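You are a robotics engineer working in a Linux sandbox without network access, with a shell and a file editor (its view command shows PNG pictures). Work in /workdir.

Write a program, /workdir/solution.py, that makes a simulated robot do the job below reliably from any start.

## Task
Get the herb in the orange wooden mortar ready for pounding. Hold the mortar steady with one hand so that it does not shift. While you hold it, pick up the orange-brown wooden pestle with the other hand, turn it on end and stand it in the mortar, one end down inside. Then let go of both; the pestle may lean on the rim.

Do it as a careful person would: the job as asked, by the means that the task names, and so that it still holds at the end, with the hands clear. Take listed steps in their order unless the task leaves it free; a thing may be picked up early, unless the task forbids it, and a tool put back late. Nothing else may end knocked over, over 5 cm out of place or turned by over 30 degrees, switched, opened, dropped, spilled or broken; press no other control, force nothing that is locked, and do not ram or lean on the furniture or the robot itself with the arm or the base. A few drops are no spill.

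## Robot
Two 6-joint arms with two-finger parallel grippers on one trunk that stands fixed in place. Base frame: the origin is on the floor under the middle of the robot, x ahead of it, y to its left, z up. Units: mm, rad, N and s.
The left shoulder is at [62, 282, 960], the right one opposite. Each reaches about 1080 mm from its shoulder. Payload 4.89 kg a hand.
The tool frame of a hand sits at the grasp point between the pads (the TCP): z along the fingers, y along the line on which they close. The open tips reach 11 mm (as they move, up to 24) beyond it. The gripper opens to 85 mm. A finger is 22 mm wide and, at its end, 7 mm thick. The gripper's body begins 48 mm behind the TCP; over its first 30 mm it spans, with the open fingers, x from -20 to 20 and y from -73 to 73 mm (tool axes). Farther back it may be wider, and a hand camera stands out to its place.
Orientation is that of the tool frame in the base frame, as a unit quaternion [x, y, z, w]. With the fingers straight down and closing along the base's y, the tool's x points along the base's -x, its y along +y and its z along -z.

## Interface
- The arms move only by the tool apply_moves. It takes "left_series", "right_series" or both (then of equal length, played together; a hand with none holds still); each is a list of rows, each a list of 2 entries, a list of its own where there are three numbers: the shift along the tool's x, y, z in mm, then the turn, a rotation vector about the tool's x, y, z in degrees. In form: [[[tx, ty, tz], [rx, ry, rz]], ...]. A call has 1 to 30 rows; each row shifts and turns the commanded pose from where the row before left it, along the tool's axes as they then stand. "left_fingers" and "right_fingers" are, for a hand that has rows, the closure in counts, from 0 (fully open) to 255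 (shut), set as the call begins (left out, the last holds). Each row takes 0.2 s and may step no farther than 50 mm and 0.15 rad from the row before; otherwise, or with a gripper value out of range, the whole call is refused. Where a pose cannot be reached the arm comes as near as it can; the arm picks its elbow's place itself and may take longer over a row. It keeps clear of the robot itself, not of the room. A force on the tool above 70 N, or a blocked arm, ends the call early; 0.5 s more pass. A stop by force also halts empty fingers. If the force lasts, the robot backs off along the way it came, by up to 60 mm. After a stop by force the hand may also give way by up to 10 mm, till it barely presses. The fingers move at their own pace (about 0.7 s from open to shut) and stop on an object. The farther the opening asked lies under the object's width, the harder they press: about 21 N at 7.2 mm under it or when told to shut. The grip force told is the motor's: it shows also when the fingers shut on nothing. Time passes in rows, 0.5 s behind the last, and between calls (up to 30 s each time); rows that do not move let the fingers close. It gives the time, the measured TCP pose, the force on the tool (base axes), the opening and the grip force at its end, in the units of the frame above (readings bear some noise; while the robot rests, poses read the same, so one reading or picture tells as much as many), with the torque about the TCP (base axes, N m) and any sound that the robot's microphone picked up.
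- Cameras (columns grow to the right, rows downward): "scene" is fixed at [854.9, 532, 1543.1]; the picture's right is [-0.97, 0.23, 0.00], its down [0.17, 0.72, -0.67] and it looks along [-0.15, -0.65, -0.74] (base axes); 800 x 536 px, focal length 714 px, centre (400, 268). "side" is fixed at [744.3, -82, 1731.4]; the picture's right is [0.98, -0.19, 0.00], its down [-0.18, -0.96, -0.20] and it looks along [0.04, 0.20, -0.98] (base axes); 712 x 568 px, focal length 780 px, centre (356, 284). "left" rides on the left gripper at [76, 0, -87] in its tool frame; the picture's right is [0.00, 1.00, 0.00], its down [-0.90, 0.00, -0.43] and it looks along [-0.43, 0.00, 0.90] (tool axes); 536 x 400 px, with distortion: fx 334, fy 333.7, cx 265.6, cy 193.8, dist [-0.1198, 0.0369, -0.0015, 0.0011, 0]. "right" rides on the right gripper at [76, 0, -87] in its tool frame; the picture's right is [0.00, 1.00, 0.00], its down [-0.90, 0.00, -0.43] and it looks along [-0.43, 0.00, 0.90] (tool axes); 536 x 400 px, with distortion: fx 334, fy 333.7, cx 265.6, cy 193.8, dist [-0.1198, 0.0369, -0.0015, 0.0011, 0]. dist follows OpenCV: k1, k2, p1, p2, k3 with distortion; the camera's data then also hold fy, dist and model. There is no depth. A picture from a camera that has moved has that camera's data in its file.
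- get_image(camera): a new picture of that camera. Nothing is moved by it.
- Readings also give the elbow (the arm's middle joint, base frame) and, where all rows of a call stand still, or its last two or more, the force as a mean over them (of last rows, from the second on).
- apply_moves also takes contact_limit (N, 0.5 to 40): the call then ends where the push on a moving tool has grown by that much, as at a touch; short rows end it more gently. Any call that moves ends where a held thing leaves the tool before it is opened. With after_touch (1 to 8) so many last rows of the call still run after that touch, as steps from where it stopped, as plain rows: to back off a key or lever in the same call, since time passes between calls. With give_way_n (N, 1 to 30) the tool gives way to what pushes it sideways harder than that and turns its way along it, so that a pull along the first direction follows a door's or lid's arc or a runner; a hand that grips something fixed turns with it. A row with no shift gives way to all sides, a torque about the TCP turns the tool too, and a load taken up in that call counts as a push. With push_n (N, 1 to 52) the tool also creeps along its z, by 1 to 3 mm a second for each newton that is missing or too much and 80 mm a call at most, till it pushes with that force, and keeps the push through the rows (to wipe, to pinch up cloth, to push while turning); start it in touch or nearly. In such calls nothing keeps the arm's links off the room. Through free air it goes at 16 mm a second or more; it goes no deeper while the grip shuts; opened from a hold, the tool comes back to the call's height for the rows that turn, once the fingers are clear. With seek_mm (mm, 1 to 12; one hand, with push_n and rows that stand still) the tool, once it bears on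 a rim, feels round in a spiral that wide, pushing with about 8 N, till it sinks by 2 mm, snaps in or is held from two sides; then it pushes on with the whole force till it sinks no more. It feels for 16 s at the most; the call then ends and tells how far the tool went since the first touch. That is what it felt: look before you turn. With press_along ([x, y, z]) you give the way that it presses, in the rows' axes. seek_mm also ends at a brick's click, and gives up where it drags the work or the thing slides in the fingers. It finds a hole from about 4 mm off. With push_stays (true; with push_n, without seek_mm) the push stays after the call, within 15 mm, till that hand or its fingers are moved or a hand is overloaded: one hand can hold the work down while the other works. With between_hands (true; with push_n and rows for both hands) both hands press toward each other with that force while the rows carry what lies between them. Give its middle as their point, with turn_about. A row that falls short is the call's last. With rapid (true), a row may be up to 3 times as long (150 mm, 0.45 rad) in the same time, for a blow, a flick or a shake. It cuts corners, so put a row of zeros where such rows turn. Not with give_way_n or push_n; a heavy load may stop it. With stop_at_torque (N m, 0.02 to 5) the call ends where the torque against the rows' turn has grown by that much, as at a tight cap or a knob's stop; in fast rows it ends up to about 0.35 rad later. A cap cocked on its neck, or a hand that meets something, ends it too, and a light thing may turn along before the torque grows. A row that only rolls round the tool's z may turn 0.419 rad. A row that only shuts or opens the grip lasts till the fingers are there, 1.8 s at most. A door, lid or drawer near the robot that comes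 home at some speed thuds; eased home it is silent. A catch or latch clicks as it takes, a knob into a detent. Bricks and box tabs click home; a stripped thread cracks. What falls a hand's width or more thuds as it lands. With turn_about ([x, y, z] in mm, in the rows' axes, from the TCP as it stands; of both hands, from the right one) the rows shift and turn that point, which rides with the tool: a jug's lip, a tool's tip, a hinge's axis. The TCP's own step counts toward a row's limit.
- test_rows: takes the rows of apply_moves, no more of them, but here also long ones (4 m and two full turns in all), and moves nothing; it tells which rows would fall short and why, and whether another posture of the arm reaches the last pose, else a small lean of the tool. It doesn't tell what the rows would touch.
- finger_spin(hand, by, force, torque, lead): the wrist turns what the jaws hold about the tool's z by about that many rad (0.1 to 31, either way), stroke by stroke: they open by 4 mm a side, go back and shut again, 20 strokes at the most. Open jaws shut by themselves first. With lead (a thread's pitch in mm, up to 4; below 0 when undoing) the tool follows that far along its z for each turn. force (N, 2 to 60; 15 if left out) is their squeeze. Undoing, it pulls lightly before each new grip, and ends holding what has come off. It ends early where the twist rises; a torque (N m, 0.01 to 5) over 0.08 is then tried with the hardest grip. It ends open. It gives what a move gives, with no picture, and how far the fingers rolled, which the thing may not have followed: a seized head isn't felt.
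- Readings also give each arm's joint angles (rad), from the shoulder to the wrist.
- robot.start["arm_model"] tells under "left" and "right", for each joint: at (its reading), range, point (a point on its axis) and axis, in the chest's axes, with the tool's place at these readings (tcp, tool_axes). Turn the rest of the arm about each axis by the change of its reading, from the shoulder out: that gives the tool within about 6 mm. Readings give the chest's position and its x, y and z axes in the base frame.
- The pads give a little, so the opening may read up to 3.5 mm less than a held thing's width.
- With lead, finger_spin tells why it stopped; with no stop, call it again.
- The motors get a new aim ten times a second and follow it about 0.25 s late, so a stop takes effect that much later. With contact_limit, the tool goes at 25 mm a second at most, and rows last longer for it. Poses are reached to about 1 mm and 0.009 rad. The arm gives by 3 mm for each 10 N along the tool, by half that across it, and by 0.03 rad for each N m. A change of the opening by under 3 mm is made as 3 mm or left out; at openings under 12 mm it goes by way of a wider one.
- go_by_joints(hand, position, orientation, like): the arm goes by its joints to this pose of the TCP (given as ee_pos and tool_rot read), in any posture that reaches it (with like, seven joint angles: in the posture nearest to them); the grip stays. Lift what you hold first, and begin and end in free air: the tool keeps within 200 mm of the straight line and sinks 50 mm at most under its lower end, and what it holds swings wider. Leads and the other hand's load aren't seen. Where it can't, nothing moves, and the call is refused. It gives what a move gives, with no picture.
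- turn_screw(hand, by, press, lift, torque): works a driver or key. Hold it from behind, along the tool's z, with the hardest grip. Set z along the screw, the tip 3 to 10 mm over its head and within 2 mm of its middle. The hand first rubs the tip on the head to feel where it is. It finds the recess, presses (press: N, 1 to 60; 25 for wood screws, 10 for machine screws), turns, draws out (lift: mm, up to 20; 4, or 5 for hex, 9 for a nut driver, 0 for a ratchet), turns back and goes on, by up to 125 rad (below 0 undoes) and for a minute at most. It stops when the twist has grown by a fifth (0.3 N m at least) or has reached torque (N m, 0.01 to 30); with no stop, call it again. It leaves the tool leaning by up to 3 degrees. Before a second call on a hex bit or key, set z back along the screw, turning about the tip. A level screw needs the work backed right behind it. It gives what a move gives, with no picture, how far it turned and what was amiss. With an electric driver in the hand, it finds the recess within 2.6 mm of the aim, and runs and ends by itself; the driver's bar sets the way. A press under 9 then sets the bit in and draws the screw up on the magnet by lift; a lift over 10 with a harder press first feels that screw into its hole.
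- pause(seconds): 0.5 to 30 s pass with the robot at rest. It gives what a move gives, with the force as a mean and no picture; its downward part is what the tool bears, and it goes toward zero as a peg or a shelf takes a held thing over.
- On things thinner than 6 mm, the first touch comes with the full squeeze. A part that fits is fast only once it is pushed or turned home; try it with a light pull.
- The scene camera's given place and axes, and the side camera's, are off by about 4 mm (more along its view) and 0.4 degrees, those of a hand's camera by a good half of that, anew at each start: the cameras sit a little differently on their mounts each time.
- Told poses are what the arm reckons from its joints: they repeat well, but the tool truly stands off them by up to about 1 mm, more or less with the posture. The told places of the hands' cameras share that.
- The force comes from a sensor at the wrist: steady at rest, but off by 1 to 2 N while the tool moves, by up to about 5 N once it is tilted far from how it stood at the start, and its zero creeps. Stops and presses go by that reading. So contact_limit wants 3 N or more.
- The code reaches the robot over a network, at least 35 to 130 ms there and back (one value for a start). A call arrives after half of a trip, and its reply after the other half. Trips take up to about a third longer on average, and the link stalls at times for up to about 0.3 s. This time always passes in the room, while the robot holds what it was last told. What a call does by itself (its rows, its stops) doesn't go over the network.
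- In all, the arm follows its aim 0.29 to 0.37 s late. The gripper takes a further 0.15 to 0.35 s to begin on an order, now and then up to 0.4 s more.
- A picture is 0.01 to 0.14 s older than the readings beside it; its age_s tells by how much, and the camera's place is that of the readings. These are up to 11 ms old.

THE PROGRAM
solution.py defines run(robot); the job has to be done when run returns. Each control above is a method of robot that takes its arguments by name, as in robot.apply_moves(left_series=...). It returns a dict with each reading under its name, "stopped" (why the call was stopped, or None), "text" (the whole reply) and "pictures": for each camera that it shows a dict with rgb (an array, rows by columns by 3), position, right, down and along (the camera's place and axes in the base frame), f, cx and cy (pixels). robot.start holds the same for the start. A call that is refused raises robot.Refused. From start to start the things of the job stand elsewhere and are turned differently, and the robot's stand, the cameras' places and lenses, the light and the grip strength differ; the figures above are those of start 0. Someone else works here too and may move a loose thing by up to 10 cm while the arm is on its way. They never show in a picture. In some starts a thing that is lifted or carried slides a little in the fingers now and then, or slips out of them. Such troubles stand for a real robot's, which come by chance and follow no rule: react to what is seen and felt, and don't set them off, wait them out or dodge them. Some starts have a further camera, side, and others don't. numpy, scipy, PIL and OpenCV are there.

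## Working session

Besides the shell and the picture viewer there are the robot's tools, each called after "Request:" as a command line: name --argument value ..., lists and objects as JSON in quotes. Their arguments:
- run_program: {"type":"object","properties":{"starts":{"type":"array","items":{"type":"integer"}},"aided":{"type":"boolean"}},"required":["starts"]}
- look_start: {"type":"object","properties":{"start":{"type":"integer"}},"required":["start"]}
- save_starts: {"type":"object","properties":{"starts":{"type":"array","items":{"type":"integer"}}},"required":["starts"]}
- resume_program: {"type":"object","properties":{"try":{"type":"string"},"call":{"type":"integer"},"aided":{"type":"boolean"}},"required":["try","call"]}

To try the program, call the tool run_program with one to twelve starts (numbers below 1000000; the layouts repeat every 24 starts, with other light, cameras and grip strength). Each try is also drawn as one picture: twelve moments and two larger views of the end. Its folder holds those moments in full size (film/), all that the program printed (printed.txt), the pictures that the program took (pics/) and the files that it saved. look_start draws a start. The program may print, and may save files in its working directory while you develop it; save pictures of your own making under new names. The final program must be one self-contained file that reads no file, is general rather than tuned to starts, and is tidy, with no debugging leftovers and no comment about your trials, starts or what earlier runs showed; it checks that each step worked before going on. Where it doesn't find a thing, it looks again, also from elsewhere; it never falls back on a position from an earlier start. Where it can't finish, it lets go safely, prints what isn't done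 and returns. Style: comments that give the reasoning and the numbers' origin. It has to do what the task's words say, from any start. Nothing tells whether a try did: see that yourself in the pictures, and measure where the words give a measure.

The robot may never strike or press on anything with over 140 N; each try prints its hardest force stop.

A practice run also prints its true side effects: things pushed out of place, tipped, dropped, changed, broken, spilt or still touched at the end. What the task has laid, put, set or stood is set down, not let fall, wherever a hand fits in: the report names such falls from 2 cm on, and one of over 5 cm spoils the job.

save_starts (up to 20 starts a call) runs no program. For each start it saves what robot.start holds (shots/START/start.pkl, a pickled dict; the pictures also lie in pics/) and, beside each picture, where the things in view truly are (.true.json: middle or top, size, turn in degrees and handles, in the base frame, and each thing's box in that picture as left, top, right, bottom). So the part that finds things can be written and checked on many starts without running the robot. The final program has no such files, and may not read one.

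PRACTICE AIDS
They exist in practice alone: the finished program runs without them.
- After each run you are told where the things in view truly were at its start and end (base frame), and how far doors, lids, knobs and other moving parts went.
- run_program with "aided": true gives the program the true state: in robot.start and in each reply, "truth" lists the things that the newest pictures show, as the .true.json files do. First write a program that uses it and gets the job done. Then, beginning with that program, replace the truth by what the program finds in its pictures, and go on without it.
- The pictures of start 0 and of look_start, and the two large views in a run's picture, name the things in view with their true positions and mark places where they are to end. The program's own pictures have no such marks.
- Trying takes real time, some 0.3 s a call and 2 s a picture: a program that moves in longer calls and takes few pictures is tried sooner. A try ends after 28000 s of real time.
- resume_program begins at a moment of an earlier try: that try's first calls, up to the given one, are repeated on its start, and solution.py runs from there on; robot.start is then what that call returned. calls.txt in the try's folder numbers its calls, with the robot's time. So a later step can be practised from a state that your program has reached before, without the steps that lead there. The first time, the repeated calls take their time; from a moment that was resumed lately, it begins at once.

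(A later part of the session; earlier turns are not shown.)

Request:
run_program --starts '[57,58,65,60,61,62,63]' --aided true

```text
start 57: the program crashed; ended at 30 s after 12 calls; force stops 0; side effects: none; picture: runs/015_start57/film.png
truly, at the start (base frame, mm): wooden mortar middle [896.0, -74.0, 805.0], turned -90.0 degrees; wooden pestle middle [913.0, 127.0, 766.0], turned 16.0 degrees; mortar top [896.0, -74.0, 776.0], turned -90.0 degrees; sealer plug middle [625.0, -179.0, 654.0], turned 0.0 degrees
truly, at the end (base frame, mm): wooden mortar middle [896.0, -74.0, 805.0], turned -90.0 degrees; wooden pestle middle [828.0, 166.0, 767.0], turned 94.0 degrees; mortar top [896.0, -74.0, 776.0], turned -90.0 degrees; sealed sachet middle [1015.0, 265.0, 796.0], turned -94.0 degrees; sealed sachet middle [1014.0, 269.0, 797.0], turned -94.0 degrees; sealed sachet middle [1016.0, 273.0, 796.0], turned -94.0 degrees; sealed sachet middle [1016.0, 277.0, 797.0], turned -94.0 degrees; sealed sachet middle [1013.0, 287.0, 797.0], turned -94.0 degrees; sealed sachet middle [1016.0, 282.0, 797.0], turned -94.0 degrees; sealed sachet middle [1014.0, 291.0, 796.0], turned -94.0 degrees; sealed sachet middle [1013.0, 295.0, 797.0], turned -94.0 degrees; sealed sachet middle [1013.0, 299.0, 796.0], turned -94.0 degrees; sealed sachet middle [1015.0, 304.0, 797.0], turned -94.0 degrees; sealed sachet middle [1014.0, 308.0, 796.0], turned -94.0 degrees; sealed sachet middle [1015.0, 312.0, 797.0], turned -94.0 degrees; scale power key middle [992.0, -15.0, 762.0], slid to -0.0 (shut 0.0, open 1.0)
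truly, parts that move: scale power key slides from 0 (shut) to 1 (open) mm: -0 at the start, -0 to -0 on the way, -0 at the end; scale tare key slides from 0 (shut) to 1 (open) mm: -0 at the start, -0 to -0 on the way, -0 at the end
CASE pestle -100 40 90
Traceback (most recent call last):
  File "solution.py", line 1059, in run
    _run(Rec())
    ~~~~^^^^^^^
  File "solution.py", line 1105, in _run
    h.move(Pose(h.pose.p + [dx, dy, 0], Rz @ h.pose.axes), step=10); h.feel(raised(h.pose, -55))
    ~~~~~~^^^^^^^^^^^^^^^^^^^^^^^^^^^^^^^^^^^^^^^^^^^^^^^^^^^^^^^^^
  File "solution.py", line 707, in move
    raise Setback(f"the {self.name} hand was {self.readings['stopped']}")
<run_path>.Setback: the left hand was stopped in row 16 (left hand): the held thing left the tool; the commanded pose is now the measured one

start 58: the program ran to its end; ended at 117 s after 56 calls; force stops 0; side effects: none; picture: runs/015_start58/film.png
truly, at the start (base frame, mm): wooden mortar middle [896.0, -124.0, 805.0], turned -90.0 degrees; wooden pestle middle [913.0, 77.0, 766.0], turned 16.0 degrees; mortar top [896.0, -124.0, 776.0], turned -90.0 degrees; sealer plug middle [625.0, -229.0, 654.0], turned 0.0 degrees
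truly, at the end (base frame, mm): wooden mortar middle [896.0, -124.0, 805.0], turned -90.0 degrees; wooden pestle middle [774.0, 116.0, 766.0], turned -168.0 degrees; mortar top [896.0, -124.0, 776.0], turned -90.0 degrees; sealer power key middle [968.0, -202.0, 770.0], slid to -0.0 (shut 0.0, open 2.0); heat sealer middle [998.0, -181.0, 760.0], turned 24.0 degrees; sealer jaw middle [1006.0, -150.0, 760.0], turned to 14.7 degrees (shut 15.0, open 0.0); scale tare key middle [997.0, -101.0, 762.0], slid to -0.0 (shut 0.0, open 1.0); scale power key middle [992.0, -65.0, 762.0], slid to -0.0 (shut 0.0, open 1.0); pocket scale middle [1018.0, -80.0, 757.0], turned -83.0 degrees; leaf bucket middle [993.0, -440.0, 758.0], turned -90.0 degrees; sealed sachet middle [1014.0, 219.0, 797.0], turned -94.0 degrees; sealed sachet middle [1015.0, 215.0, 796.0], turned -94.0 degrees; sealer plug middle [625.0, -229.0, 654.0], turned 0.0 degrees; sealed sachet middle [1013.0, 237.0, 797.0], turned -94.0 degrees; sealed sachet middle [1016.0, 223.0, 796.0], turned -94.0 degrees; sealed sachet middle [1016.0, 227.0, 797.0], turned -94.0 degrees
truly, parts that move: scale power key slides from 0 (shut) to 1 (open) mm: -0 at the start, -0 to -0 on the way, -0 at the end; scale tare key slides from 0 (shut) to 1 (open) mm: -0 at the start, -0 to -0 on the way, -0 at the end; sealer jaw turns from 15 (shut) to 0 (open) degrees: 14.7 at the start, 14.7 to 14.7 on the way, 14.7 at the end; sealer power key slides from 0 (shut) to 2 (open) mm: -0 at the start, -0 to -0 on the way, -0 at the end
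CASE pestle -130 10 175
Setback: the pestle is not where it was.
Not done: the pestle has not been stood in the mortar, because row 14 steps farther than a row can; nothing moved.
Not done either: lay pestle down, because the left hand was stopped in row 1 (left hand): the held thing left the tool; the commanded pose is now the measured one.

start 65: the program crashed; ended at 25 s after 11 calls; force stops 0; side effects: none; picture: runs/015_start65/film.png
truly, at the start (base frame, mm): wooden mortar middle [946.0, -124.0, 805.0], turned -90.0 degrees; wooden pestle middle [963.0, 77.0, 766.0], turned 16.0 degrees; mortar top [946.0, -124.0, 776.0], turned -90.0 degrees; sealer plug middle [675.0, -229.0, 654.0], turned 0.0 degrees
truly, at the end (base frame, mm): wooden mortar middle [946.0, -124.0, 805.0], turned -90.0 degrees; wooden pestle middle [967.0, 81.0, 767.0], turned 15.0 degrees; mortar top [946.0, -124.0, 776.0], turned -90.0 degrees; scale power key middle [1042.0, -65.0, 762.0], slid to -0.0 (shut 0.0, open 1.0); sealed sachet middle [1065.0, 215.0, 796.0], turned -94.0 degrees; sealed sachet middle [1064.0, 219.0, 797.0], turned -94.0 degrees; sealed sachet middle [1066.0, 227.0, 797.0], turned -94.0 degrees; sealed sachet middle [1066.0, 232.0, 797.0], turned -94.0 degrees; sealed sachet middle [1063.0, 237.0, 797.0], turned -94.0 degrees; plastic spoon middle [1144.0, 53.0, 756.0], turned 97.0 degrees; sealed sachet middle [1063.0, 245.0, 797.0], turned -94.0 degrees; pocket scale middle [1068.0, -80.0, 757.0], turned -83.0 degrees; sealed sachet middle [1063.0, 249.0, 796.0], turned -94.0 degrees; scale tare key middle [1047.0, -101.0, 762.0], slid to -0.0 (shut 0.0, open 1.0); sealed sachet middle [1065.0, 254.0, 797.0], turned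 -94.0 degrees; sealed sachet middle [1065.0, 262.0, 797.0], turned -94.0 degrees
truly, parts that move: scale power key slides from 0 (shut) to 1 (open) mm: -0 at the start, -0 to -0 on the way, -0 at the end; scale tare key slides from 0 (shut) to 1 (open) mm: -0 at the start, -0 to -0 on the way, -0 at the end
CASE pestle -60 70 -30
Traceback (most recent call last):
  File "solution.py", line 1059, in run
    _run(Rec())
    ~~~~^^^^^^^
  File "solution.py", line 1103, in _run
    job.pick_pestle(); globals()['plan_grasp'] = pg
    ~~~~~~~~~~~~~~~^^
  File "solution.py", line 902, in pick_pestle
    hand.move(raised(hand.pose, 50), step=15)
    ~~~~~~~~~^^^^^^^^^^^^^^^^^^^^^^^^^^^^^^^^
  File "solution.py", line 707, in move
    raise Setback(f"the {self.name} hand was {self.readings['stopped']}")
<run_path>.Setback: the left hand was stopped in row 4 (left hand): the held thing left the tool; the commanded pose is now the measured one

start 60: the program ran to its end; ended at 172 s after 90 calls; force stops 0; side effects: none; picture: runs/015_start60/film.png
truly, at the start (base frame, mm): wooden mortar middle [896.0, -74.0, 805.0], turned -90.0 degrees; wooden pestle middle [913.0, 127.0, 766.0], turned 16.0 degrees; mortar top [896.0, -74.0, 776.0], turned -90.0 degrees; sealer plug middle [625.0, -179.0, 654.0], turned 0.0 degrees
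truly, at the end (base frame, mm): wooden mortar middle [896.0, -75.0, 805.0], turned -90.0 degrees; wooden pestle middle [909.0, 102.0, 847.0], turned -150.0 degrees; mortar top [896.0, -75.0, 776.0], turned -90.0 degrees; sealer power key middle [968.0, -152.0, 770.0], slid to -0.0 (shut 0.0, open 2.0); sealed sachet middle [1015.0, 265.0, 796.0], turned -94.0 degrees; sealed sachet middle [1014.0, 269.0, 797.0], turned -94.0 degrees; sealed sachet middle [1016.0, 273.0, 796.0], turned -94.0 degrees; sealed sachet middle [1016.0, 277.0, 797.0], turned -94.0 degrees; sealed sachet middle [1016.0, 282.0, 797.0], turned -94.0 degrees; sealed sachet middle [1013.0, 287.0, 797.0], turned -94.0 degrees; sealed sachet middle [1014.0, 291.0, 796.0], turned -94.0 degrees; sealed sachet middle [1013.0, 295.0, 797.0], turned -94.0 degrees; sealed sachet middle [1013.0, 299.0, 796.0], turned -94.0 degrees; heat sealer middle [998.0, -131.0, 760.0], turned 24.0 degrees; sealed sachet middle [1015.0, 304.0, 797.0], turned -94.0 degrees; sealed sachet middle [1014.0, 308.0, 796.0], turned -94.0 degrees
truly, parts that move: sealer power key slides from 0 (shut) to 2 (open) mm: -0 at the start, -0 to -0 on the way, -0 at the end; scale tare key slides from 0 (shut) to 1 (open) mm: -0 at the start, -0 to -0 on the way, -0 at the end; sealer jaw turns from 15 (shut) to 0 (open) degrees: 14.7 at the start, 14.7 to 14.7 on the way, 14.7 at the end; scale power key slides from 0 (shut) to 1 (open) mm: -0 at the start, -0 to -0 on the way, -0 at the end
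CASE drop_turn 0 0 0
Setback: dropped by harness.
Setback: the left hand was stopped in row 8 (left hand): the force on the tool changed by as much as was asked; the commanded pose now lies on the row's line, as far along as the tool got.
Setback: the pestle is not where it was.
Setback: the left hand was stopped in row 16 (left hand): the force on the tool changed by as much as was asked; the commanded pose now lies on the row's line, as far along as the tool got.
Setback: the left hand was stopped in row 16 (left hand): the force on the tool changed by as much as was asked; the commanded pose now lies on the row's line, as far along as the tool got.
Setback: the left hand was stopped in row 16 (left hand): the force on the tool changed by as much as was asked; the commanded pose now lies on the row's line, as far along as the tool got.
Setback: the left hand was stopped in row 16 (left hand): the force on the tool changed by as much as was asked; the commanded pose now lies on the row's line, as far along as the tool got.
Setback: the left hand was stopped in row 16 (left hand): the force on the tool changed by as much as was asked; the commanded pose now lies on the row's line, as far along as the tool got.
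Setback: the left hand was stopped in row 16 (left hand): the force on the tool changed by as much as was asked; the commanded pose now lies on the row's line, as far along as the tool got.
Setback: the left hand was stopped in row 16 (left hand): the force on the tool changed by as much as was asked; the commanded pose now lies on the row's line, as far along as the tool got.
Setback: the left hand was stopped in row 16 (left hand): the force on the tool changed by as much as was asked; the commanded pose now lies on the row's line, as far along as the tool got.
Setback: the left hand was stopped in row 16 (left hand): the force on the tool changed by as much as was asked; the commanded pose now lies on the row's line, as far along as the tool got.
Not done: the pestle has not been stood in the mortar, because there were too many setbacks.

start 61: the program ran to its end; ended at 61 s after 34 calls; force stops 0; side effects: none; picture: runs/015_start61/film.png
truly, at the start (base frame, mm): wooden mortar middle [896.0, -124.0, 805.0], turned -90.0 degrees; wooden pestle middle [913.0, 77.0, 766.0], turned 16.0 degrees; mortar top [896.0, -124.0, 776.0], turned -90.0 degrees; sealer plug middle [625.0, -229.0, 654.0], turned 0.0 degrees
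truly, at the end (base frame, mm): wooden mortar middle [895.0, -125.0, 805.0], turned -89.0 degrees; wooden pestle middle [902.0, -110.0, 873.0], turned -121.0 degrees; mortar top [895.0, -125.0, 776.0], turned -89.0 degrees; sealer power key middle [968.0, -202.0, 770.0], slid to -0.0 (shut 0.0, open 2.0); heat sealer middle [998.0, -181.0, 760.0], turned 24.0 degrees; scale power key middle [992.0, -65.0, 762.0], slid to -0.0 (shut 0.0, open 1.0); sealer jaw middle [1006.0, -150.0, 760.0], turned to 14.7 degrees (shut 15.0, open 0.0); scale tare key middle [997.0, -101.0, 762.0], slid to -0.0 (shut 0.0, open 1.0); pocket scale middle [1018.0, -80.0, 757.0], turned -83.0 degrees; leaf bucket middle [993.0, -440.0, 758.0], turned -90.0 degrees; plastic spoon middle [1094.0, 53.0, 756.0], turned 97.0 degrees; pink plate middle [1125.0, 50.0, 761.0], turned -97.0 degrees; filter bag pack middle [1122.0, -104.0, 754.0], turned -102.0 degrees; sealed sachet middle [1016.0, 227.0, 797.0], turned -94.0 degrees; sealed sachet middle [1016.0, 232.0, 797.0], turned -94.0 degrees; sealed sachet middle [1013.0, 237.0, 797.0], turned -94.0 degrees
truly, parts that move: scale tare key slides from 0 (shut) to 1 (open) mm: -0 at the start, -0 to -0 on the way, -0 at the end; sealer jaw turns from 15 (shut) to 0 (open) degrees: 14.7 at the start, 14.7 to 14.7 on the way, 14.7 at the end; scale power key slides from 0 (shut) to 1 (open) mm: -0 at the start, -0 to -0 on the way, -0 at the end; sealer power key slides from 0 (shut) to 2 (open) mm: -0 at the start, -0 to -0 on the way, -0 at the end
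CASE drop_over 0 0 0
Setback: dropped by harness.
Done: the pestle stands in the mortar and both hands are clear.

start 62: the program ran to its end; ended at 65 s after 38 calls; force stops 0; side effects: pestle was dropped, not set down; picture: runs/015_start62/film.png
truly, at the start (base frame, mm): wooden mortar middle [946.0, -124.0, 805.0], turned -90.0 degrees; wooden pestle middle [963.0, 77.0, 766.0], turned 16.0 degrees; mortar top [946.0, -124.0, 776.0], turned -90.0 degrees; sealer plug middle [675.0, -229.0, 654.0], turned 0.0 degrees
truly, at the end (base frame, mm): wooden mortar middle [947.0, -124.0, 805.0], turned -91.0 degrees; wooden pestle middle [994.0, 14.0, 767.0], turned 88.0 degrees; mortar top [947.0, -124.0, 776.0], turned -91.0 degrees; sealer power key middle [1018.0, -202.0, 770.0], slid to -0.0 (shut 0.0, open 2.0); heat sealer middle [1048.0, -181.0, 760.0], turned 24.0 degrees; sealer jaw middle [1056.0, -149.0, 760.0], turned to 14.7 degrees (shut 15.0, open 0.0); scale tare key middle [1047.0, -101.0, 762.0], slid to -0.0 (shut 0.0, open 1.0); scale power key middle [1042.0, -65.0, 762.0], slid to -0.0 (shut 0.0, open 1.0); pocket scale middle [1068.0, -80.0, 757.0], turned -83.0 degrees; sealed sachet middle [1065.0, 215.0, 796.0], turned -94.0 degrees; sealed sachet middle [1064.0, 219.0, 797.0], turned -94.0 degrees; sealed sachet middle [1066.0, 223.0, 796.0], turned -94.0 degrees; leaf bucket middle [1043.0, -440.0, 758.0], turned -90.0 degrees; sealed sachet middle [1066.0, 227.0, 797.0], turned -94.0 degrees; sealed sachet middle [1063.0, 237.0, 797.0], turned -94.0 degrees; sealed sachet middle [1066.0, 232.0, 797.0], turned -94.0 degrees
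truly, parts that move: sealer jaw turns from 15 (shut) to 0 (open) degrees: 14.7 at the start, 14.7 to 14.7 on the way, 14.7 at the end; sealer power key slides from 0 (shut) to 2 (open) mm: -0 at the start, -0 to -0 on the way, -0 at the end; scale tare key slides from 0 (shut) to 1 (open) mm: -0 at the start, -0 to -0 on the way, -0 at the end; scale power key slides from 0 (shut) to 1 (open) mm: -0 at the start, -0 to -0 on the way, -0 at the end
CASE drop_mid 5 0 0
Setback: dropped by harness.
Setback: the pestle is not where it was.
Not done: the pestle has not been stood in the mortar, because the pestle lies where the free hand cannot take it.

start 63: the program ran to its end; ended at 177 s after 93 calls; force stops 0; side effects: none; picture: runs/015_start63/film.png
truly, at the start (base frame, mm): wooden mortar middle [946.0, -124.0, 805.0], turned -90.0 degrees; wooden pestle middle [963.0, 77.0, 766.0], turned 16.0 degrees; mortar top [946.0, -124.0, 776.0], turned -90.0 degrees; sealer plug middle [675.0, -229.0, 654.0], turned 0.0 degrees; spare plastic liner sheet middle [915.0, 471.0, 749.0], its own corners [[805.0, 556.0, 749.0], [805.0, 386.0, 749.0], [1025.0, 386.0, 750.0], [1025.0, 556.0, 749.0]], 100% lying open
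truly, at the end (base frame, mm): wooden mortar middle [948.0, -124.0, 805.0], turned -92.0 degrees; wooden pestle middle [965.0, -94.0, 872.0], turned -123.0 degrees; mortar top [948.0, -124.0, 776.0], turned -92.0 degrees; sealer power key middle [1018.0, -202.0, 770.0], slid to -0.0 (shut 0.0, open 2.0); heat sealer middle [1048.0, -181.0, 760.0], turned 24.0 degrees; sealer jaw middle [1056.0, -150.0, 760.0], turned to 14.7 degrees (shut 15.0, open 0.0); sealed sachet middle [1065.0, 215.0, 796.0], turned -94.0 degrees; sealed sachet middle [1064.0, 219.0, 797.0], turned -94.0 degrees; scale tare key middle [1047.0, -101.0, 762.0], slid to -0.0 (shut 0.0, open 1.0); sealed sachet middle [1066.0, 223.0, 796.0], turned -94.0 degrees; sealed sachet middle [1066.0, 227.0, 797.0], turned -94.0 degrees; sealed sachet middle [1063.0, 237.0, 797.0], turned -94.0 degrees; sealed sachet middle [1066.0, 232.0, 797.0], turned -94.0 degrees; scale power key middle [1042.0, -65.0, 762.0], slid to -0.0 (shut 0.0, open 1.0); sealed sachet middle [1064.0, 241.0, 796.0], turned -94.0 degrees; sealed sachet middle [1063.0, 245.0, 797.0], turned -94.0 degrees
truly, parts that move: sealer power key slides from 0 (shut) to 2 (open) mm: -0 at the start, -0 to -0 on the way, -0 at the end; scale tare key slides from 0 (shut) to 1 (open) mm: -0 at the start, -0 to -0 on the way, -0 at the end; sealer jaw turns from 15 (shut) to 0 (open) degrees: 14.7 at the start, 14.7 to 14.7 on the way, 14.7 at the end; scale power key slides from 0 (shut) to 1 (open) mm: -0 at the start, -0 to -0 on the way, -0 at the end
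CASE wrong_mouth 5 30 0
Setback: the pestle does not come to rest in the mortar.
Done: the pestle stands in the mortar and both hands are clear.
```

```bash
cd /workdir; ls; wc -l src/*; cat src/a_head.py src/b_arm.py
```

```text
dev
pics
runs
shots
solution.py
src
start0
  116 src/a_head.py
  116 src/b_arm.py
  259 src/c_see.py
  140 src/d_plan.py
  392 src/e_job.py
 1023 total
"""Stand the pestle in the mortar while the other hand holds the mortar.

The mortar is wider than the jaws open, so one hand pinches its wall at the rim.
That hand comes in slanted, along the wall, which keeps the mouth free. The other
hand takes the pestle near one end, slanted too (this adds the reach that the far
side of the table needs), turns it on end, lowers it until it feels the mortar's
floor and leans it on the rim, away from the holding hand. Then both let go.

Both things are found by colour and then located by fitting their outlines. The fixed
cameras only say where to look: every grip is aimed from the gripping hand's own camera.
Units are mm, N and degrees; vectors are in the base frame unless said otherwise.
"""
import itertools
from collections import namedtuple

import cv2
import numpy as np
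from scipy.linalg import block_diag
from scipy.ndimage import gaussian_filter1d, map_coordinates
from scipy.spatial.transform import Rotation
from scipy.special import softmax

UP = TOOL_Z = np.array([0.0, 0.0, 1.0])
HANDS = ("left", "right")

# The mortar, measured in close pictures. Its place is the middle of its mouth.
MORTAR_HEIGHT = 111.0
MORTAR_RADIUS = 61.4
MOUTH_RADIUS = 48.6
MORTAR_DEPTH = 85.0
LIP_ROUNDING = 4.0

# The pestle, measured likewise: radius against the distance from its middle. Its axis
# points to the thicker end, the one to pound with.
PESTLE_PROFILE = np.array([
    (-96.8, 0), (-96.2, 6.5), (-95, 10.3), (-92, 14.2), (-88.5, 15.3), (-70, 15.5), (-58, 15.1),
    (-44, 14.5), (-34, 15.2), (-22, 16.3), (-12, 16.1), (-5, 15.2), (-0.5, 16.4),
    (5, 15.0), (14, 15.3), (26, 16.1), (44, 16.9), (68, 17.1), (80, 16.6), (87, 16.2),
    (91, 15.5), (94.5, 13.9), (97, 11), (98, 7), (98.3, 0)])
PESTLE_HALF = 98.0
PESTLE_RADIUS = 16.5
FOOT = PESTLE_HALF - PESTLE_RADIUS  # from the middle to the centre of a rounded end

# A common table height. The search starts from it; the fits then find the true height.
USUAL_TABLE = 750.0


# ---------------------------------------------------------------- geometry

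def dot(a, b):
    return np.sum(a * b, axis=-1, keepdims=True)


def norm(v):
    return np.linalg.norm(v, axis=-1)


def unit(v):
    return v / np.maximum(norm(v), 1e-9)[..., None]


def across(v, axis):
    """The part of v at right angles to a unit axis."""
    return v - axis * dot(v, axis)


def level(heading):
    """The level unit vector with this heading (0 ahead, 90 to the left)."""
    a = np.radians(heading)
    return np.stack([np.cos(a), np.sin(a), np.zeros_like(a)], -1)


def heading_of(v):
    return np.degrees(np.arctan2(v[..., 1], v[..., 0]))


def swing(a, b, angle):
    """Unit vector a, turned by the angle toward b, which is at right angles to it."""
    angle = np.radians(angle)[..., None]
    return np.cos(angle) * a + np.sin(angle) * b


def angle_between(a, b):
    return np.degrees(np.arccos(np.clip(dot(a, b)[..., 0], -1, 1)))


def frame(z, x):
    """Axes (as columns) with this z, and with x as near to the given one as can be."""
    x = unit(across(x, z))
    return np.stack([x, np.cross(z, x), np.broadcast_to(z, x.shape)], -1)


def rotate(axes, v):
    return (axes @ v[..., None])[..., 0]


Pose = namedtuple("Pose", "p axes")


def raised(pose, rise):
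    return Pose(pose.p + rise * UP, pose.axes)


def backed(pose, distance):
    """The pose drawn back along the fingers."""
    return Pose(pose.p - distance * pose.axes[..., 2], pose.axes)


def ramp(x, low, high):
    return np.clip((x - low) / (high - low), 0, 1)


def grid(*values):
    """All combinations of the values, one array for each argument."""
    return np.array(list(itertools.product(*values)), float).T


# ---------------------------------------------------------------- the arms' shape

Posture = namedtuple("Posture", "wrist knuckle forearm_end elbow link squareness slack")
Balls = namedtuple("Balls", "centres radii")


class Arm:
    """Closed-form posture of one arm (elbow up, as it starts), for many poses at once."""

    def __init__(self, start, hand):
        model = start["arm_model"][hand]
        chest, axes = np.array(start["chest position"]), np.array(start["chest axes"])
        joint = chest + np.array(model["point"]) @ axes
        tcp = chest + np.array(model["tcp"]) @ axes
        normal, link = np.array(model["axis"])[[1, 5]] @ axes
        self.shoulder = np.append(joint[0, :2], joint[1, 2])
        self.upper = norm(across(joint[3] - joint[1], normal))
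        self.fore = norm(across(joint[4] - joint[3], normal))
        self.offset = (joint[5] - self.shoulder) @ normal
        self.link = abs((tcp - joint[5]) @ link)
        self.hand = (tcp - joint[5]) @ (np.array(model["tool_axes"][2]) @ axes)
        self.roll_limit = np.degrees(model["range"][6][1])
        self.inward = np.sign(self.offset)  # sense of a turn toward the other arm

    def posture(self, p, z):
        wrist = p - self.hand * z
        out = across(wrist - self.shoulder, UP)
        plane = heading_of(out) - np.degrees(np.arcsin(np.clip(self.offset / norm(out), -1, 1)))
        normal = level(plane + 90)
        link = np.cross(z, normal)
        knuckle = wrist - self.link * unit(link)
        end = knuckle - self.offset * normal
        span, way = norm(end - self.shoulder)[..., None], unit(end - self.shoulder)
        along = np.minimum((span ** 2 + self.upper ** 2 - self.fore ** 2) / (2 * span), self.upper)
        rise = np.sqrt(np.maximum(self.upper ** 2 - along ** 2, 0))
        elbow = self.shoulder + along * way + rise * np.cross(way, normal)
        # Squareness falls to 0 where the wrist is singular, slack where the arm is stretched.
        squareness = np.degrees(np.arcsin(np.minimum(norm(link), 1)))
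        return Posture(wrist, knuckle, end, elbow, unit(link), squareness,
                       self.upper + self.fore - span[..., 0])

    def roll(self, p, axes):
        """The last joint's angle, about the tool's z."""
        link = self.posture(p, axes[..., 2]).link
        return np.degrees(np.arctan2(dot(link, axes[..., 1]), -dot(link, axes[..., 0])))[..., 0]

    def within_reach(self, pose):
        """The pose, drawn in toward the shoulder if it would stretch the arm."""
        short = max(15 - self.posture(pose.p, pose.axes[:, 2]).slack, 0)
        return Pose(pose.p - 1.1 * short * unit(across(pose.p - self.shoulder, UP)), pose.axes)

    def between(self, pose0, pose1, steps):
        """Poses on a straight line. The last joint turns evenly, so never through its stop."""
        (p0, axes0), (p1, axes1) = pose0, pose1
        u = np.linspace(0, 1, steps + 1)
        p = p0 + u[:, None] * (p1 - p0)
        z = unit(axes0[:, 2] + u[:, None] * (axes1[:, 2] - axes0[:, 2]))
        roll0, roll1 = self.roll(p0, axes0), self.roll(p1, axes1)
        x = -self.posture(p, z).link
        return p, frame(z, swing(x, np.cross(z, x), roll0 + u * (roll1 - roll0)))

    FINGER_BALLS = 24  # so many of the balls, the first ones, make up the fingers
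    TIP_BALLS = 8      # and so many of these the pads

    def balls(self, p, axes, opening):
        """Balls that cover the hand, the wrist and half the forearm.

        Sizes are from the gripper's description and from pictures of the arm. The fingers
        swing on links, so the tips draw back as they open.
        """
        half, k, back = opening / 2, opening / 85, tip_reach(0) - tip_reach(opening)
        finger = [(5, half + 3, 18 - back, 7), (5, half + 5, -back, 8),
                  (7, half + 12, -18 - back, 9), (7, half + 24, -28 - back, 9),
                  (8, half / 2 + 40, -46 - 18 * k, 11), (7, 55 + 7 * k, -64 - 23 * k, 10)]
        body = [(0, 0, -68, 24), (0, 0, -108, 42), (0, 0, -150, 42), (0, 0, -195, 44),
                (-52, 0, -100, 28), (55, 0, -115, 12), (82, 0, -99, 21)]
        hand = np.array([(i * x, j * y, z, r) for x, y, z, r in finger
                         for i in (1, -1) for j in (1, -1)] + body)
        wrist, knuckle, end, elbow = self.posture(p, axes[..., 2])[:4]
        arm = np.stack([wrist, (wrist + knuckle) / 2, knuckle, (knuckle + end) / 2, end,
                        0.8 * end + 0.2 * elbow, 0.6 * end + 0.4 * elbow], -2)
        centres = p[..., None, :] + hand[:, :3] @ np.swapaxes(axes, -1, -2)
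        return Balls(np.concatenate([centres, arm], -2),
                     np.append(hand[:, 3], [58, 45, 58, 45, 58, 45, 45]))


def tip_reach(opening):
    """How far the tips reach beyond the TCP: 11 mm open, 24 mm shut, on an arc of 57 mm."""
    return 24.3 - 57 + np.sqrt(57 ** 2 - (opening / 2 - 5) ** 2)


def without(balls, count):
    return Balls(balls.centres[..., count:, :], balls.radii[count:])


def pestle_balls(middle, axis):
    along = np.linspace(-1, 1, 11)[:, None] * (PESTLE_HALF - PESTLE_RADIUS)
    return Balls(middle[..., None, :] + along * axis[..., None, :], np.full(11, PESTLE_RADIUS + 1))


def gap(a, b):
    spans = norm(a.centres[..., :, None, :] - b.centres[..., None, :, :])
    return (spans - a.radii[:, None] - b.radii).min((-1, -2))


def gap_to_mortar(balls, mouth):
    aside = norm(across(balls.centres - mouth, UP)) - MORTAR_RADIUS
    above = balls.centres[..., 2] - mouth[2]
    outside = np.hypot(np.maximum(aside, 0), np.maximum(above, 0))
    return (outside + np.minimum(np.maximum(aside, above), 0) - balls.radii).min(-1)


def lowest(balls):
    return (balls.centres[..., 2] - balls.radii).min(-1)
```

```bash
cd /workdir; cat src/c_see.py
```

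```text
# ---------------------------------------------------------------- seeing

# support: the share of the visible outline that lies on an edge of the right colours.
# seen: the share of the whole outline that does. misfit: the mean miss, in pixels.
Fit = namedtuple("Fit", "centre axis support seen misfit")


class View:
    """A picture, its camera, and what is known to stand in the way."""

    def __init__(self, picture, blockers, mouth=None):
        self.eye = np.array(picture["position"], float)
        self.axes = np.array([picture[k] for k in ("right", "down", "along")], float)
        self.focal = np.array([picture["f"], picture.get("fy", picture["f"])])
        self.middle = np.array([picture["cx"], picture["cy"]])
        self.distortion = picture.get("dist", np.zeros(5))
        self.mouth = mouth
        # A hand's camera sits inside its own ball, which must not blind it.
        apart = norm(blockers.centres - self.eye) > blockers.radii + 5
        self.blockers = Balls(blockers.centres[apart], blockers.radii[apart])

        # Table, walls and robot are grey, which tells the camera's colour cast.
        rgb = np.asarray(picture["rgb"], np.float32)
        smooth = cv2.GaussianBlur(rgb, (0, 0), 0.8)
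        high, low = smooth.max(-1), smooth.min(-1)
        grey = smooth[(low > 25) & (high < 245) & (high - low < 0.25 * high)]
        cast = np.median(grey / grey[:, 1:2], 0) if len(grey) > 1000 else 1
        self.rgb = rgb / cast
        red, green, blue = np.moveaxis(smooth / cast, -1, 0)
        # Saturation: both woods about 0.7, cardboard 0.5, the mortar's pale inside 0.35.
        # Hue (0 red, 1 yellow): pestle about 0.35, mortar and cardboard 0.5, leaves 0.9.
        chroma = np.maximum(red - blue, 1)
        saturation, hue = chroma / (red + 8), (green - blue) / chroma
        # Deep in the mortar the saturation is high again, but the rim has twice the chroma.
        vivid = ramp(chroma / cv2.blur(cv2.dilate(chroma, np.ones((21, 21))), (21, 21)), 0.45, 0.75)
        self.likeness = {
            "mortar": ramp(saturation, 0.4, 0.55) * ramp(hue, 0.33, 0.42) * ramp(hue, 0.85, 0.75) * vivid,
            "pestle": ramp(saturation, 0.45, 0.62) * ramp(hue, 0.05, 0.15) * ramp(hue, 0.50, 0.43)}

    def project(self, points):
        """Pixels of the points, and which of them are in the picture."""
        local = (points - self.eye) @ self.axes.T
        x, y = np.moveaxis(local[..., :2] / np.maximum(local[..., 2:], 1), -1, 0)
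        k1, k2, p1, p2, k3 = self.distortion
        r2 = np.minimum(x * x + y * y, 1.5)  # the lens model holds no farther out
        k = 1 + r2 * (k1 + r2 * (k2 + r2 * k3))
        pixel = self.middle + self.focal * np.stack([
            x * k + 2 * p1 * x * y + p2 * (r2 + 2 * x * x),
            y * k + 2 * p2 * x * y + p1 * (r2 + 2 * y * y)], -1)
        size = np.array(self.rgb.shape[1::-1])
        inside = np.all((pixel > 3) & (pixel < size - 4), -1) & (local[..., 2] > 10) & (r2 < 1.5)
        return pixel, inside

    def read(self, image, points):
        pixel = self.project(points)[0]
        return map_coordinates(image, [pixel[..., 1], pixel[..., 0]], order=1, mode="nearest")

    def sees(self, name, points):
        """Which points of a thing are in the picture, and clear of the arms and the mortar."""
        ray, far = unit(points - self.eye), norm(points - self.eye)
        to_ball = self.blockers.centres - self.eye
        along = np.clip(ray @ to_ball.T, 0, far[:, None])
        miss = norm(along[..., None] * ray[:, None] - to_ball)
        free = self.project(points)[1] & np.all(miss > self.blockers.radii + 1, -1)
        if name == "pestle" and self.mouth is not None:
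            # In front the mortar hides the pestle; behind, it has too much the same colour.
            trace = points[:, None] + np.arange(-250, 250, 6.0)[:, None] * ray[:, None] - self.mouth
            free &= ~np.any((norm(trace[..., :2]) < MORTAR_RADIUS + 2)
                            & (trace[..., 2] < 2) & (trace[..., 2] > -MORTAR_HEIGHT), -1)
        return free

    def edges(self, name, points, normals, reach):
        """How many pixels along each normal the thing's colour ends, how clearly, and mm per pixel."""
        scale = 1 / np.maximum(norm(self.project(points + normals)[0] - self.project(points)[0]), 0.05)
        steps = np.arange(-reach - 4, reach + 4.01, 0.5)  # in pixels
        line = points[:, None] + (steps * scale[:, None])[..., None] * normals[:, None]
        # The colour class says which edge is meant; the plain contrast places it without bias.
        drop = -gaussian_filter1d(self.read(self.likeness[name], line), 4, order=1) * 10
        colours = np.stack([self.read(self.rgb[..., c], line) for c in range(3)], -1)
        contrast = norm(gaussian_filter1d(colours, 1.5, axis=1, order=1))
        merit = np.maximum(drop, 0) * np.sqrt(contrast) * (np.abs(steps) <= reach)
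        best = merit.argmax(1)
        near = merit ** 6 * (np.abs(steps - steps[best, None]) <= 1.5) + 1e-30
        return near @ steps / near.sum(1), drop[np.arange(len(best)), best], scale


# The errors that a hand camera's told place may have: right, down and along its view.
CAMERA_ERRORS = grid(np.arange(-6, 6.1, 0.6), np.arange(-6, 6.1, 0.6), np.arange(-11, 11.1)).T
CAMERA_SPREAD = np.array([2.5, 2.5, 5])


def pad_evidence(view, pose, opening):
    """For each camera error, how well the dark pads' outline then lies on dark-to-light edges."""
    tip, half = tip_reach(opening), opening / 2
    corners = np.array([(11, half + 7, tip), (11, half, tip), (-11, half, tip), (-11, half, tip - 37)])
    light = np.log(cv2.GaussianBlur(view.rgb.mean(-1), (0, 0), 0.8) + 20)
    evidence = 0
    for side in (1, -1):
        path = pose.p + (corners * [1, side, 1]) @ pose.axes.T
        points = np.linspace(path[:-1], path[1:], 8)[1:-1]
        out = 0.4 * side * unit(np.cross(points - view.eye, np.diff(path, axis=0)))  # about a pixel
        points = points - (CAMERA_ERRORS @ view.axes)[:, None, None]
        step = view.read(light, points + out) - view.read(light, points - out)
        evidence += np.tanh(2 * step).sum((1, 2))
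    return evidence


def mortar_outline(mouth, axis, eye):
    """Points on the two edges of the orange rim, with normals that point off the orange."""
    out = level(np.arange(0, 360, 7.5))
    tangent = np.cross(axis, out)
    edges = []
    for radius, side in ((MOUTH_RADIUS, -1), (MORTAR_RADIUS - LIP_ROUNDING, 1)):
        ring = mouth + radius * out - (LIP_ROUNDING if side > 0 else 1) * axis
        normal = side * unit(np.cross(tangent, eye - ring))
        if side > 0:
            # Where the outer wall faces the camera, orange borders on orange.
            free = normal[:, 2] > -0.05
            ring, normal = (ring + LIP_ROUNDING * normal)[free], normal[free]
        edges.append((ring, normal))
    return tuple(np.concatenate(part) for part in zip(*edges))


def pestle_outline(middle, axis, eye):
    """Points where the line of sight grazes the pestle, with their normals."""
    arc = np.append(0, np.cumsum(norm(np.diff(PESTLE_PROFILE, axis=0))))
    at = np.arange(1.5, arc[-1], 3)

    def profile(u):
        return np.stack([np.interp(u, arc, column) for column in PESTLE_PROFILE.T], -1)

    along, radius = profile(at).T[..., None]
    run, rise = unit(profile(at + 1.5) - profile(at - 1.5)).T[..., None]
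    ring = middle + along * axis
    sight = across(ring - eye, axis)
    cos = (rise / run * dot(ring - eye, axis) - radius) / norm(sight)[:, None]
    sin = np.sqrt(np.maximum(1 - cos ** 2, 0))
    out = np.stack([cos * unit(sight) + side * sin * np.cross(axis, unit(sight)) for side in (1, -1)])
    grazed = sin[:, 0] > 0
    return tuple(part[:, grazed].reshape(-1, 3) for part in (ring + radius * out, run * out - rise * axis))


OUTLINES = {"mortar": mortar_outline, "pestle": pestle_outline}


def fit(view, name, centre, axis, shift, turn, doubt=12):
    """Move a thing from a guess until its outline lies on the picture's edges.

    shift and turn are 3 x 3 matrices that weigh a change of the centre and of the axis,
    against a miss of one pixel at one point. doubt is how far the guess may be off.
    """
    # A seventh unknown is the fraction of a pixel by which blur widens the whole outline.
    guess = np.concatenate([centre, axis, [0]])
    now, prior = guess.copy(), block_diag(shift, turn, 3)
    widest = np.clip(doubt * view.focal[0] / norm(centre - view.eye), 4, 40)
    for reach in np.maximum(widest * np.array([1, 0.6, 0.3, 0.15, 0, 0, 0]), 3):
        points, normals = OUTLINES[name](centre, axis, view.eye)
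        visible = view.sees(name, points)
        if visible.sum() < 12:
            return Fit(centre, axis, 0, 0, np.inf)
        points, normals = points[visible], normals[visible]
        offset, clarity, scale = view.edges(name, points, normals, reach)
        offset = offset - now[6]
        effect = np.column_stack([normals, dot(points - centre, axis) * normals, scale]) / scale[:, None]
        fixed = np.vstack([prior, np.pad(1000 * axis, (3, 1))])  # the axis keeps its length
        pull = np.append(prior @ (guess - now), 0)
        change = np.zeros(7)
        for slack in reach * np.array([1, 0.5, 0.3, 0.25]):
            # Edges far from the rest belong to something else and count for little.
            weight = ramp(clarity, 0.1, 0.4) / np.hypot(1, ((offset - effect @ change) / slack) ** 2)
            change = np.linalg.lstsq(np.vstack([weight[:, None] * effect, fixed]),
                                     np.append(weight * offset, pull), rcond=None)[0]
        now += change
        now[3:6] = unit(now[3:6])
        centre, axis = now[:3].copy(), now[3:6].copy()
    miss = np.where(clarity > 0.2, np.abs(offset - effect @ change), np.inf)
    good = miss < 1 + 0.3 / scale  # a pixel for the edge, 0.3 mm for the measured shape
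    return Fit(centre, axis, good.mean(), good.sum() / len(visible), np.minimum(miss, 2).mean())


def best_fit(fits, support=0.72, seen=0.35):
    fits = [f for f in fits if f.support >= support and f.seen >= seen]
    return min(fits, key=lambda f: f.misfit - f.seen, default=None)


def peaks(places, scores, count=3):
    """Indices of the best few scores whose places lie well apart."""
    scores, found = scores.copy(), []
    while len(found) < count and len(scores) and scores.max() > 0.25:
        found.append(scores.argmax())
        scores[norm(places - places[found[-1]]) < 30] = 0
    return found


def table_places(height):
    """All that the arms could reach, in steps finer than the rim is wide."""
    x, y = np.meshgrid(np.arange(250, 1300, 7.0), np.arange(-800, 800, 7.0))
    return np.stack([x.ravel(), y.ravel(), np.full(x.size, height)], -1)


def colour_share(view, name, points):
    return (view.read(view.likeness[name], points) * view.project(points)[1]).mean(-1)


def find_mortar(view, table, last=None):
    """Look for an orange ring with no orange just beyond it or just inside its far side."""
    places = table_places(table + MORTAR_HEIGHT)
    places = places[view.project(places)[1]]
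    rim = (MOUTH_RADIUS + MORTAR_RADIUS) / 2
    scores = colour_share(view, "mortar", places[:, None] + rim * level(np.arange(0, 360, 22.5)))
    places, scores = places[scores > 0.3], scores[scores > 0.3]
    far = level(heading_of(places - view.eye)[:, None] + np.linspace(-75, 75, 7))
    for radius in (rim + 16, rim - 13):
        scores = scores - 0.5 * colour_share(view, "mortar", places[:, None] + radius * far)
    guesses = [places[i] for i in peaks(places, scores)] + ([] if last is None else [last])
    return best_fit(fit(view, "mortar", mouth, UP, np.eye(3) / 30, np.eye(3) * 1000) for mouth in guesses)


def find_lying_pestle(view, table, last=None):
    """Look for a brown bar with nothing brown beside it or beyond its ends."""
    places = table_places(table + PESTLE_RADIUS)
    places = places[colour_share(view, "pestle", places[:, None]) > 0.4]
    ways = level(np.arange(0, 180, 6.0))
    places, axes = np.repeat(places, len(ways), 0), np.tile(ways, (len(places), 1))
    spine = places[:, None] + np.linspace(-88, 88, 12)[:, None] * axes[:, None]
    side = unit(np.cross(axes, places - view.eye))[:, None]
    ends = places[:, None] + np.array([-116, -106, 106, 116])[:, None] * axes[:, None]
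    scores = colour_share(view, "pestle", spine) - 0.3 * colour_share(view, "pestle", ends)
    for aside in (-26, 26):
        scores -= 0.5 * colour_share(view, "pestle", spine[:, ::2] + aside * side)
    guesses = [(places[i], axes[i]) for i in peaks(places, scores)] + ([last[:2]] if last else [])
    # It lies on the table, though one end may rest on something low, such as a plate's edge.
    return best_fit(fit(view, "pestle", np.append(middle[:2], table + PESTLE_RADIUS), end * axis,
                        np.diag([1 / 30, 1 / 30, 1 / 2]), np.diag([2, 2, 25]))
                    for middle, axis in guesses for end in (1, -1))


def fit_held_pestle(view, middle, axis, closing):
    """Between flat pads the pestle can only slide and swivel, both at right angles to them."""
    squeezed = np.outer(closing, closing)
    aside = np.cross(closing, axis)
    return best_fit((fit(view, "pestle", middle + slide * axis, swing(axis, aside, swivel),
                         np.eye(3) / 20 + squeezed / 2, np.eye(3) * 2 + 50 * squeezed, doubt=4)
                     for slide in range(-24, 25, 8) for swivel in (-10, 0, 10)), support=0.65)


def find_standing_pestle(view):
    """Try the ways in which the pestle can lean from the mortar's floor against its rim."""
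    fits = []
    for azimuth, lean, end in grid(range(0, 360, 30), (18, 30), (1, -1)).T:
        up = swing(UP, level(azimuth), lean)
        on_rim = view.mouth + (MOUTH_RADIUS - PESTLE_RADIUS / up[2]) * level(azimuth)
        middle = on_rim + (FOOT - (MORTAR_DEPTH - PESTLE_RADIUS) / up[2]) * up
        found = fit(view, "pestle", middle, end * up, np.eye(3) / 10, np.eye(3) * 5)
        foot = found.centre - FOOT * end * found.axis - view.mouth
        if norm(foot[:2]) < MOUTH_RADIUS - 10 and abs(foot[2] + MORTAR_DEPTH - PESTLE_RADIUS) < 25:
            fits.append(found)
    return best_fit(fits, seen=0.2)
```

```bash
cd /workdir; cat src/d_plan.py
```

```text
# ---------------------------------------------------------------- planning

# A margin is a clearance or a distance from an arm's limit, as a share of what is wanted.
# Plans are tried in the order of preference, and the first with this much is taken.
GOOD_MARGIN = 0.6

# Openings. Flat pads read 16 on the curved 13 mm wall, and 32.5 on the pestle.
ON_WALL, AROUND_WALL = 16.0, 36.0
ON_PESTLE, AROUND_PESTLE = 32.5, 54.0

# The pestle is set down a little off centre, toward the side it will lean to. It then
# rests steeply enough for its foot not to slide, with its weight well inside the rim.
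FOOT_ASIDE = 10.0
ENTRY_LEAN = 7.0
RESTING_LEAN = 15.0
ENTRY_RISE = MORTAR_DEPTH + 35  # clears the rim even if the pestle has slid in the fingers

# behind: how far from the pestle's middle, away from the end that is to go down.
# camera: 1 with the hand's camera toward that end, else -1. end: 1 for the thick one, else -1.
Grasp = namedtuple("Grasp", "behind camera end tilt")

# A held pestle, in tool axes: the centre of its lower end, and the way up from there.
Held = namedtuple("Held", "foot up")


def first_good(plans):
    """Of (margin, plan) pairs, the first good one, or else the best."""
    best = (-np.inf, None)
    for margin, plan in plans:
        if margin > best[0]:
            best = (margin, plan)
        if margin >= GOOD_MARGIN:
            break
    return best


def comfort(arm, pose):
    """The margin to full stretch, to the wrist's singularity and to the last joint's stop."""
    posture = arm.posture(pose.p, pose.axes[..., 2])
    return np.min([posture.slack / 20, (posture.squareness - 10) / 20,
                   (arm.roll_limit - np.abs(arm.roll(*pose))) / 10], 0)


def pinch_pose(arm, mouth, heading, tilt):
    """Pads on both faces of the wall, on the side away from the other arm.

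    The middle of the curved piece of wall between the pads lies 52 mm from the mortar's
    axis. The pads lie mostly beyond the TCP, so it stays 3 mm short of the tangent point.
    The wall thickens inward lower down: a shallow pinch that leans 2 degrees that way
    does not rock the mortar.
    """
    ahead, outward = level(heading), level(heading - 90 * arm.inward)
    down = swing(-UP, -outward, 2)
    return Pose(mouth + 52 * outward - 3 * ahead, frame(swing(down, ahead, tilt), down))


def grasp_pose(pestle, grasp):
    """Fingers slanted along the pestle, toward the end that is to go down.

    11 mm above the axis, the tips pass 2 to 3 mm over the table as they shut.
    """
    way = unit(across(grasp.end * pestle.axis, UP))
    return Pose(pestle.centre - grasp.behind * way + 11 * UP,
                frame(swing(-UP, way, grasp.tilt), grasp.camera * way))


def as_held(pose, pestle, grasp):
    """The pestle in tool axes. The pads centre it between them."""
    middle, way = np.array([pestle.centre - pose.p, grasp.end * pestle.axis]) @ pose.axes * [1, 0, 1]
    return Held(middle + FOOT * unit(way), -unit(way))


def standing_pose(held, mouth, heading, azimuth, rise=0.0, lean=ENTRY_LEAN):
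    """The hand's pose with the pestle's foot this far over the mortar's floor."""
    # Higher up the foot keeps farther to the free side, away from the holding fingers.
    aside = (FOOT_ASIDE + 0.06 * rise) * level(azimuth)
    foot = mouth + aside + (rise + PESTLE_RADIUS - MORTAR_DEPTH) * UP
    axes = frame(swing(UP, level(azimuth), lean), level(heading)) @ frame(held.up, TOOL_Z).T
    return Pose(foot - rotate(axes, held.foot), axes)


def plan_standing(arm, held, mouth, holder):
    """The hand's heading and the direction of lean that leave the most room."""
    turn, azimuth = grid(range(-60, 61, 10), range(0, 360, 15))
    heading = heading_of(mouth - arm.shoulder) + turn
    stages = [(rise, ENTRY_LEAN, ON_PESTLE, 0) for rise in np.linspace(ENTRY_RISE, 0, 4)]
    stages += [(0, RESTING_LEAN, AROUND_PESTLE, back) for back in (0, 60)]
    margins = []
    for rise, lean, opening, back in stages:
        pose = standing_pose(held, mouth, heading, azimuth, rise, lean)
        pestle = pestle_balls(pose.p + rotate(pose.axes, held.foot + FOOT * held.up),
                              rotate(pose.axes, held.up))
        hand = arm.balls(*backed(pose, back), opening)
        margins += [comfort(arm, backed(pose, back)), gap(hand, holder) / 25,
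                    gap(pestle, holder) / 18, gap_to_mortar(hand, mouth) / 12]
    # The worst margin decides; the others only break near ties.
    worst = np.min(margins, 0)
    best = (worst + 0.3 * np.minimum(margins, 1.5).mean(0)).argmax()
    return worst[best], (heading[best], azimuth[best])


def plan_grasp(arm, pestle, mouth, holder):
    """A grasp from which the pestle can also be stood up, thick end down if it can be.

    40 mm behind the middle, the pads close on the handle's bulge and will stay clear of the
    rim. Where the mortar is too near for that, a grasp of the other half still serves to
    lay the pestle down farther off; it counts for a tenth.
    """
    def plans():
        options = itertools.product((40, -20, -55), (1, -1), (1, -1), (40, 30, 50, 20, 10))
        for grasp in itertools.starmap(Grasp, options):
            pose, margins = grasp_pose(pestle, grasp), []
            for rise in (0, 60):
                hand = arm.balls(*raised(pose, rise), AROUND_PESTLE)
                over_table = lowest(without(hand, arm.FINGER_BALLS)) - pestle.centre[2] + PESTLE_RADIUS
                margins += [comfort(arm, raised(pose, rise)), gap(hand, holder) / 25,
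                            gap_to_mortar(hand, mouth) / 10, over_table / 50]
            lifting, standing = min(margins), -np.inf
            if lifting > 0 and grasp.behind > 0:
                standing = plan_standing(arm, as_held(pose, pestle, grasp), mouth, holder)[0]
            yield max(min(lifting, standing), lifting / 10), grasp
    return first_good(plans())


def plan_hold(arms, pestle, mouth):
    """Which hand holds the mortar, and how, so that the other hand can do its part."""
    def plans():
        natural = HANDS[::-1] if pestle.centre[1] > mouth[1] else HANDS
        for (holder, picker), tilt, turn in itertools.product(
                (natural, natural[::-1]), (48, 35, 60), (10, 30, -10, 50)):
            arm = arms[holder]
            heading = heading_of(mouth - arm.shoulder) + turn * arm.inward
            pose = pinch_pose(arm, mouth, heading, tilt)
            margin = min(comfort(arm, pose), comfort(arm, raised(pose, 45)))
            if margin > 0:
                margin = min(margin, plan_grasp(arms[picker], pestle, mouth, arm.balls(*pose, ON_WALL))[0])
            yield margin, (holder, picker, heading, tilt)
    return first_good(plans())
```

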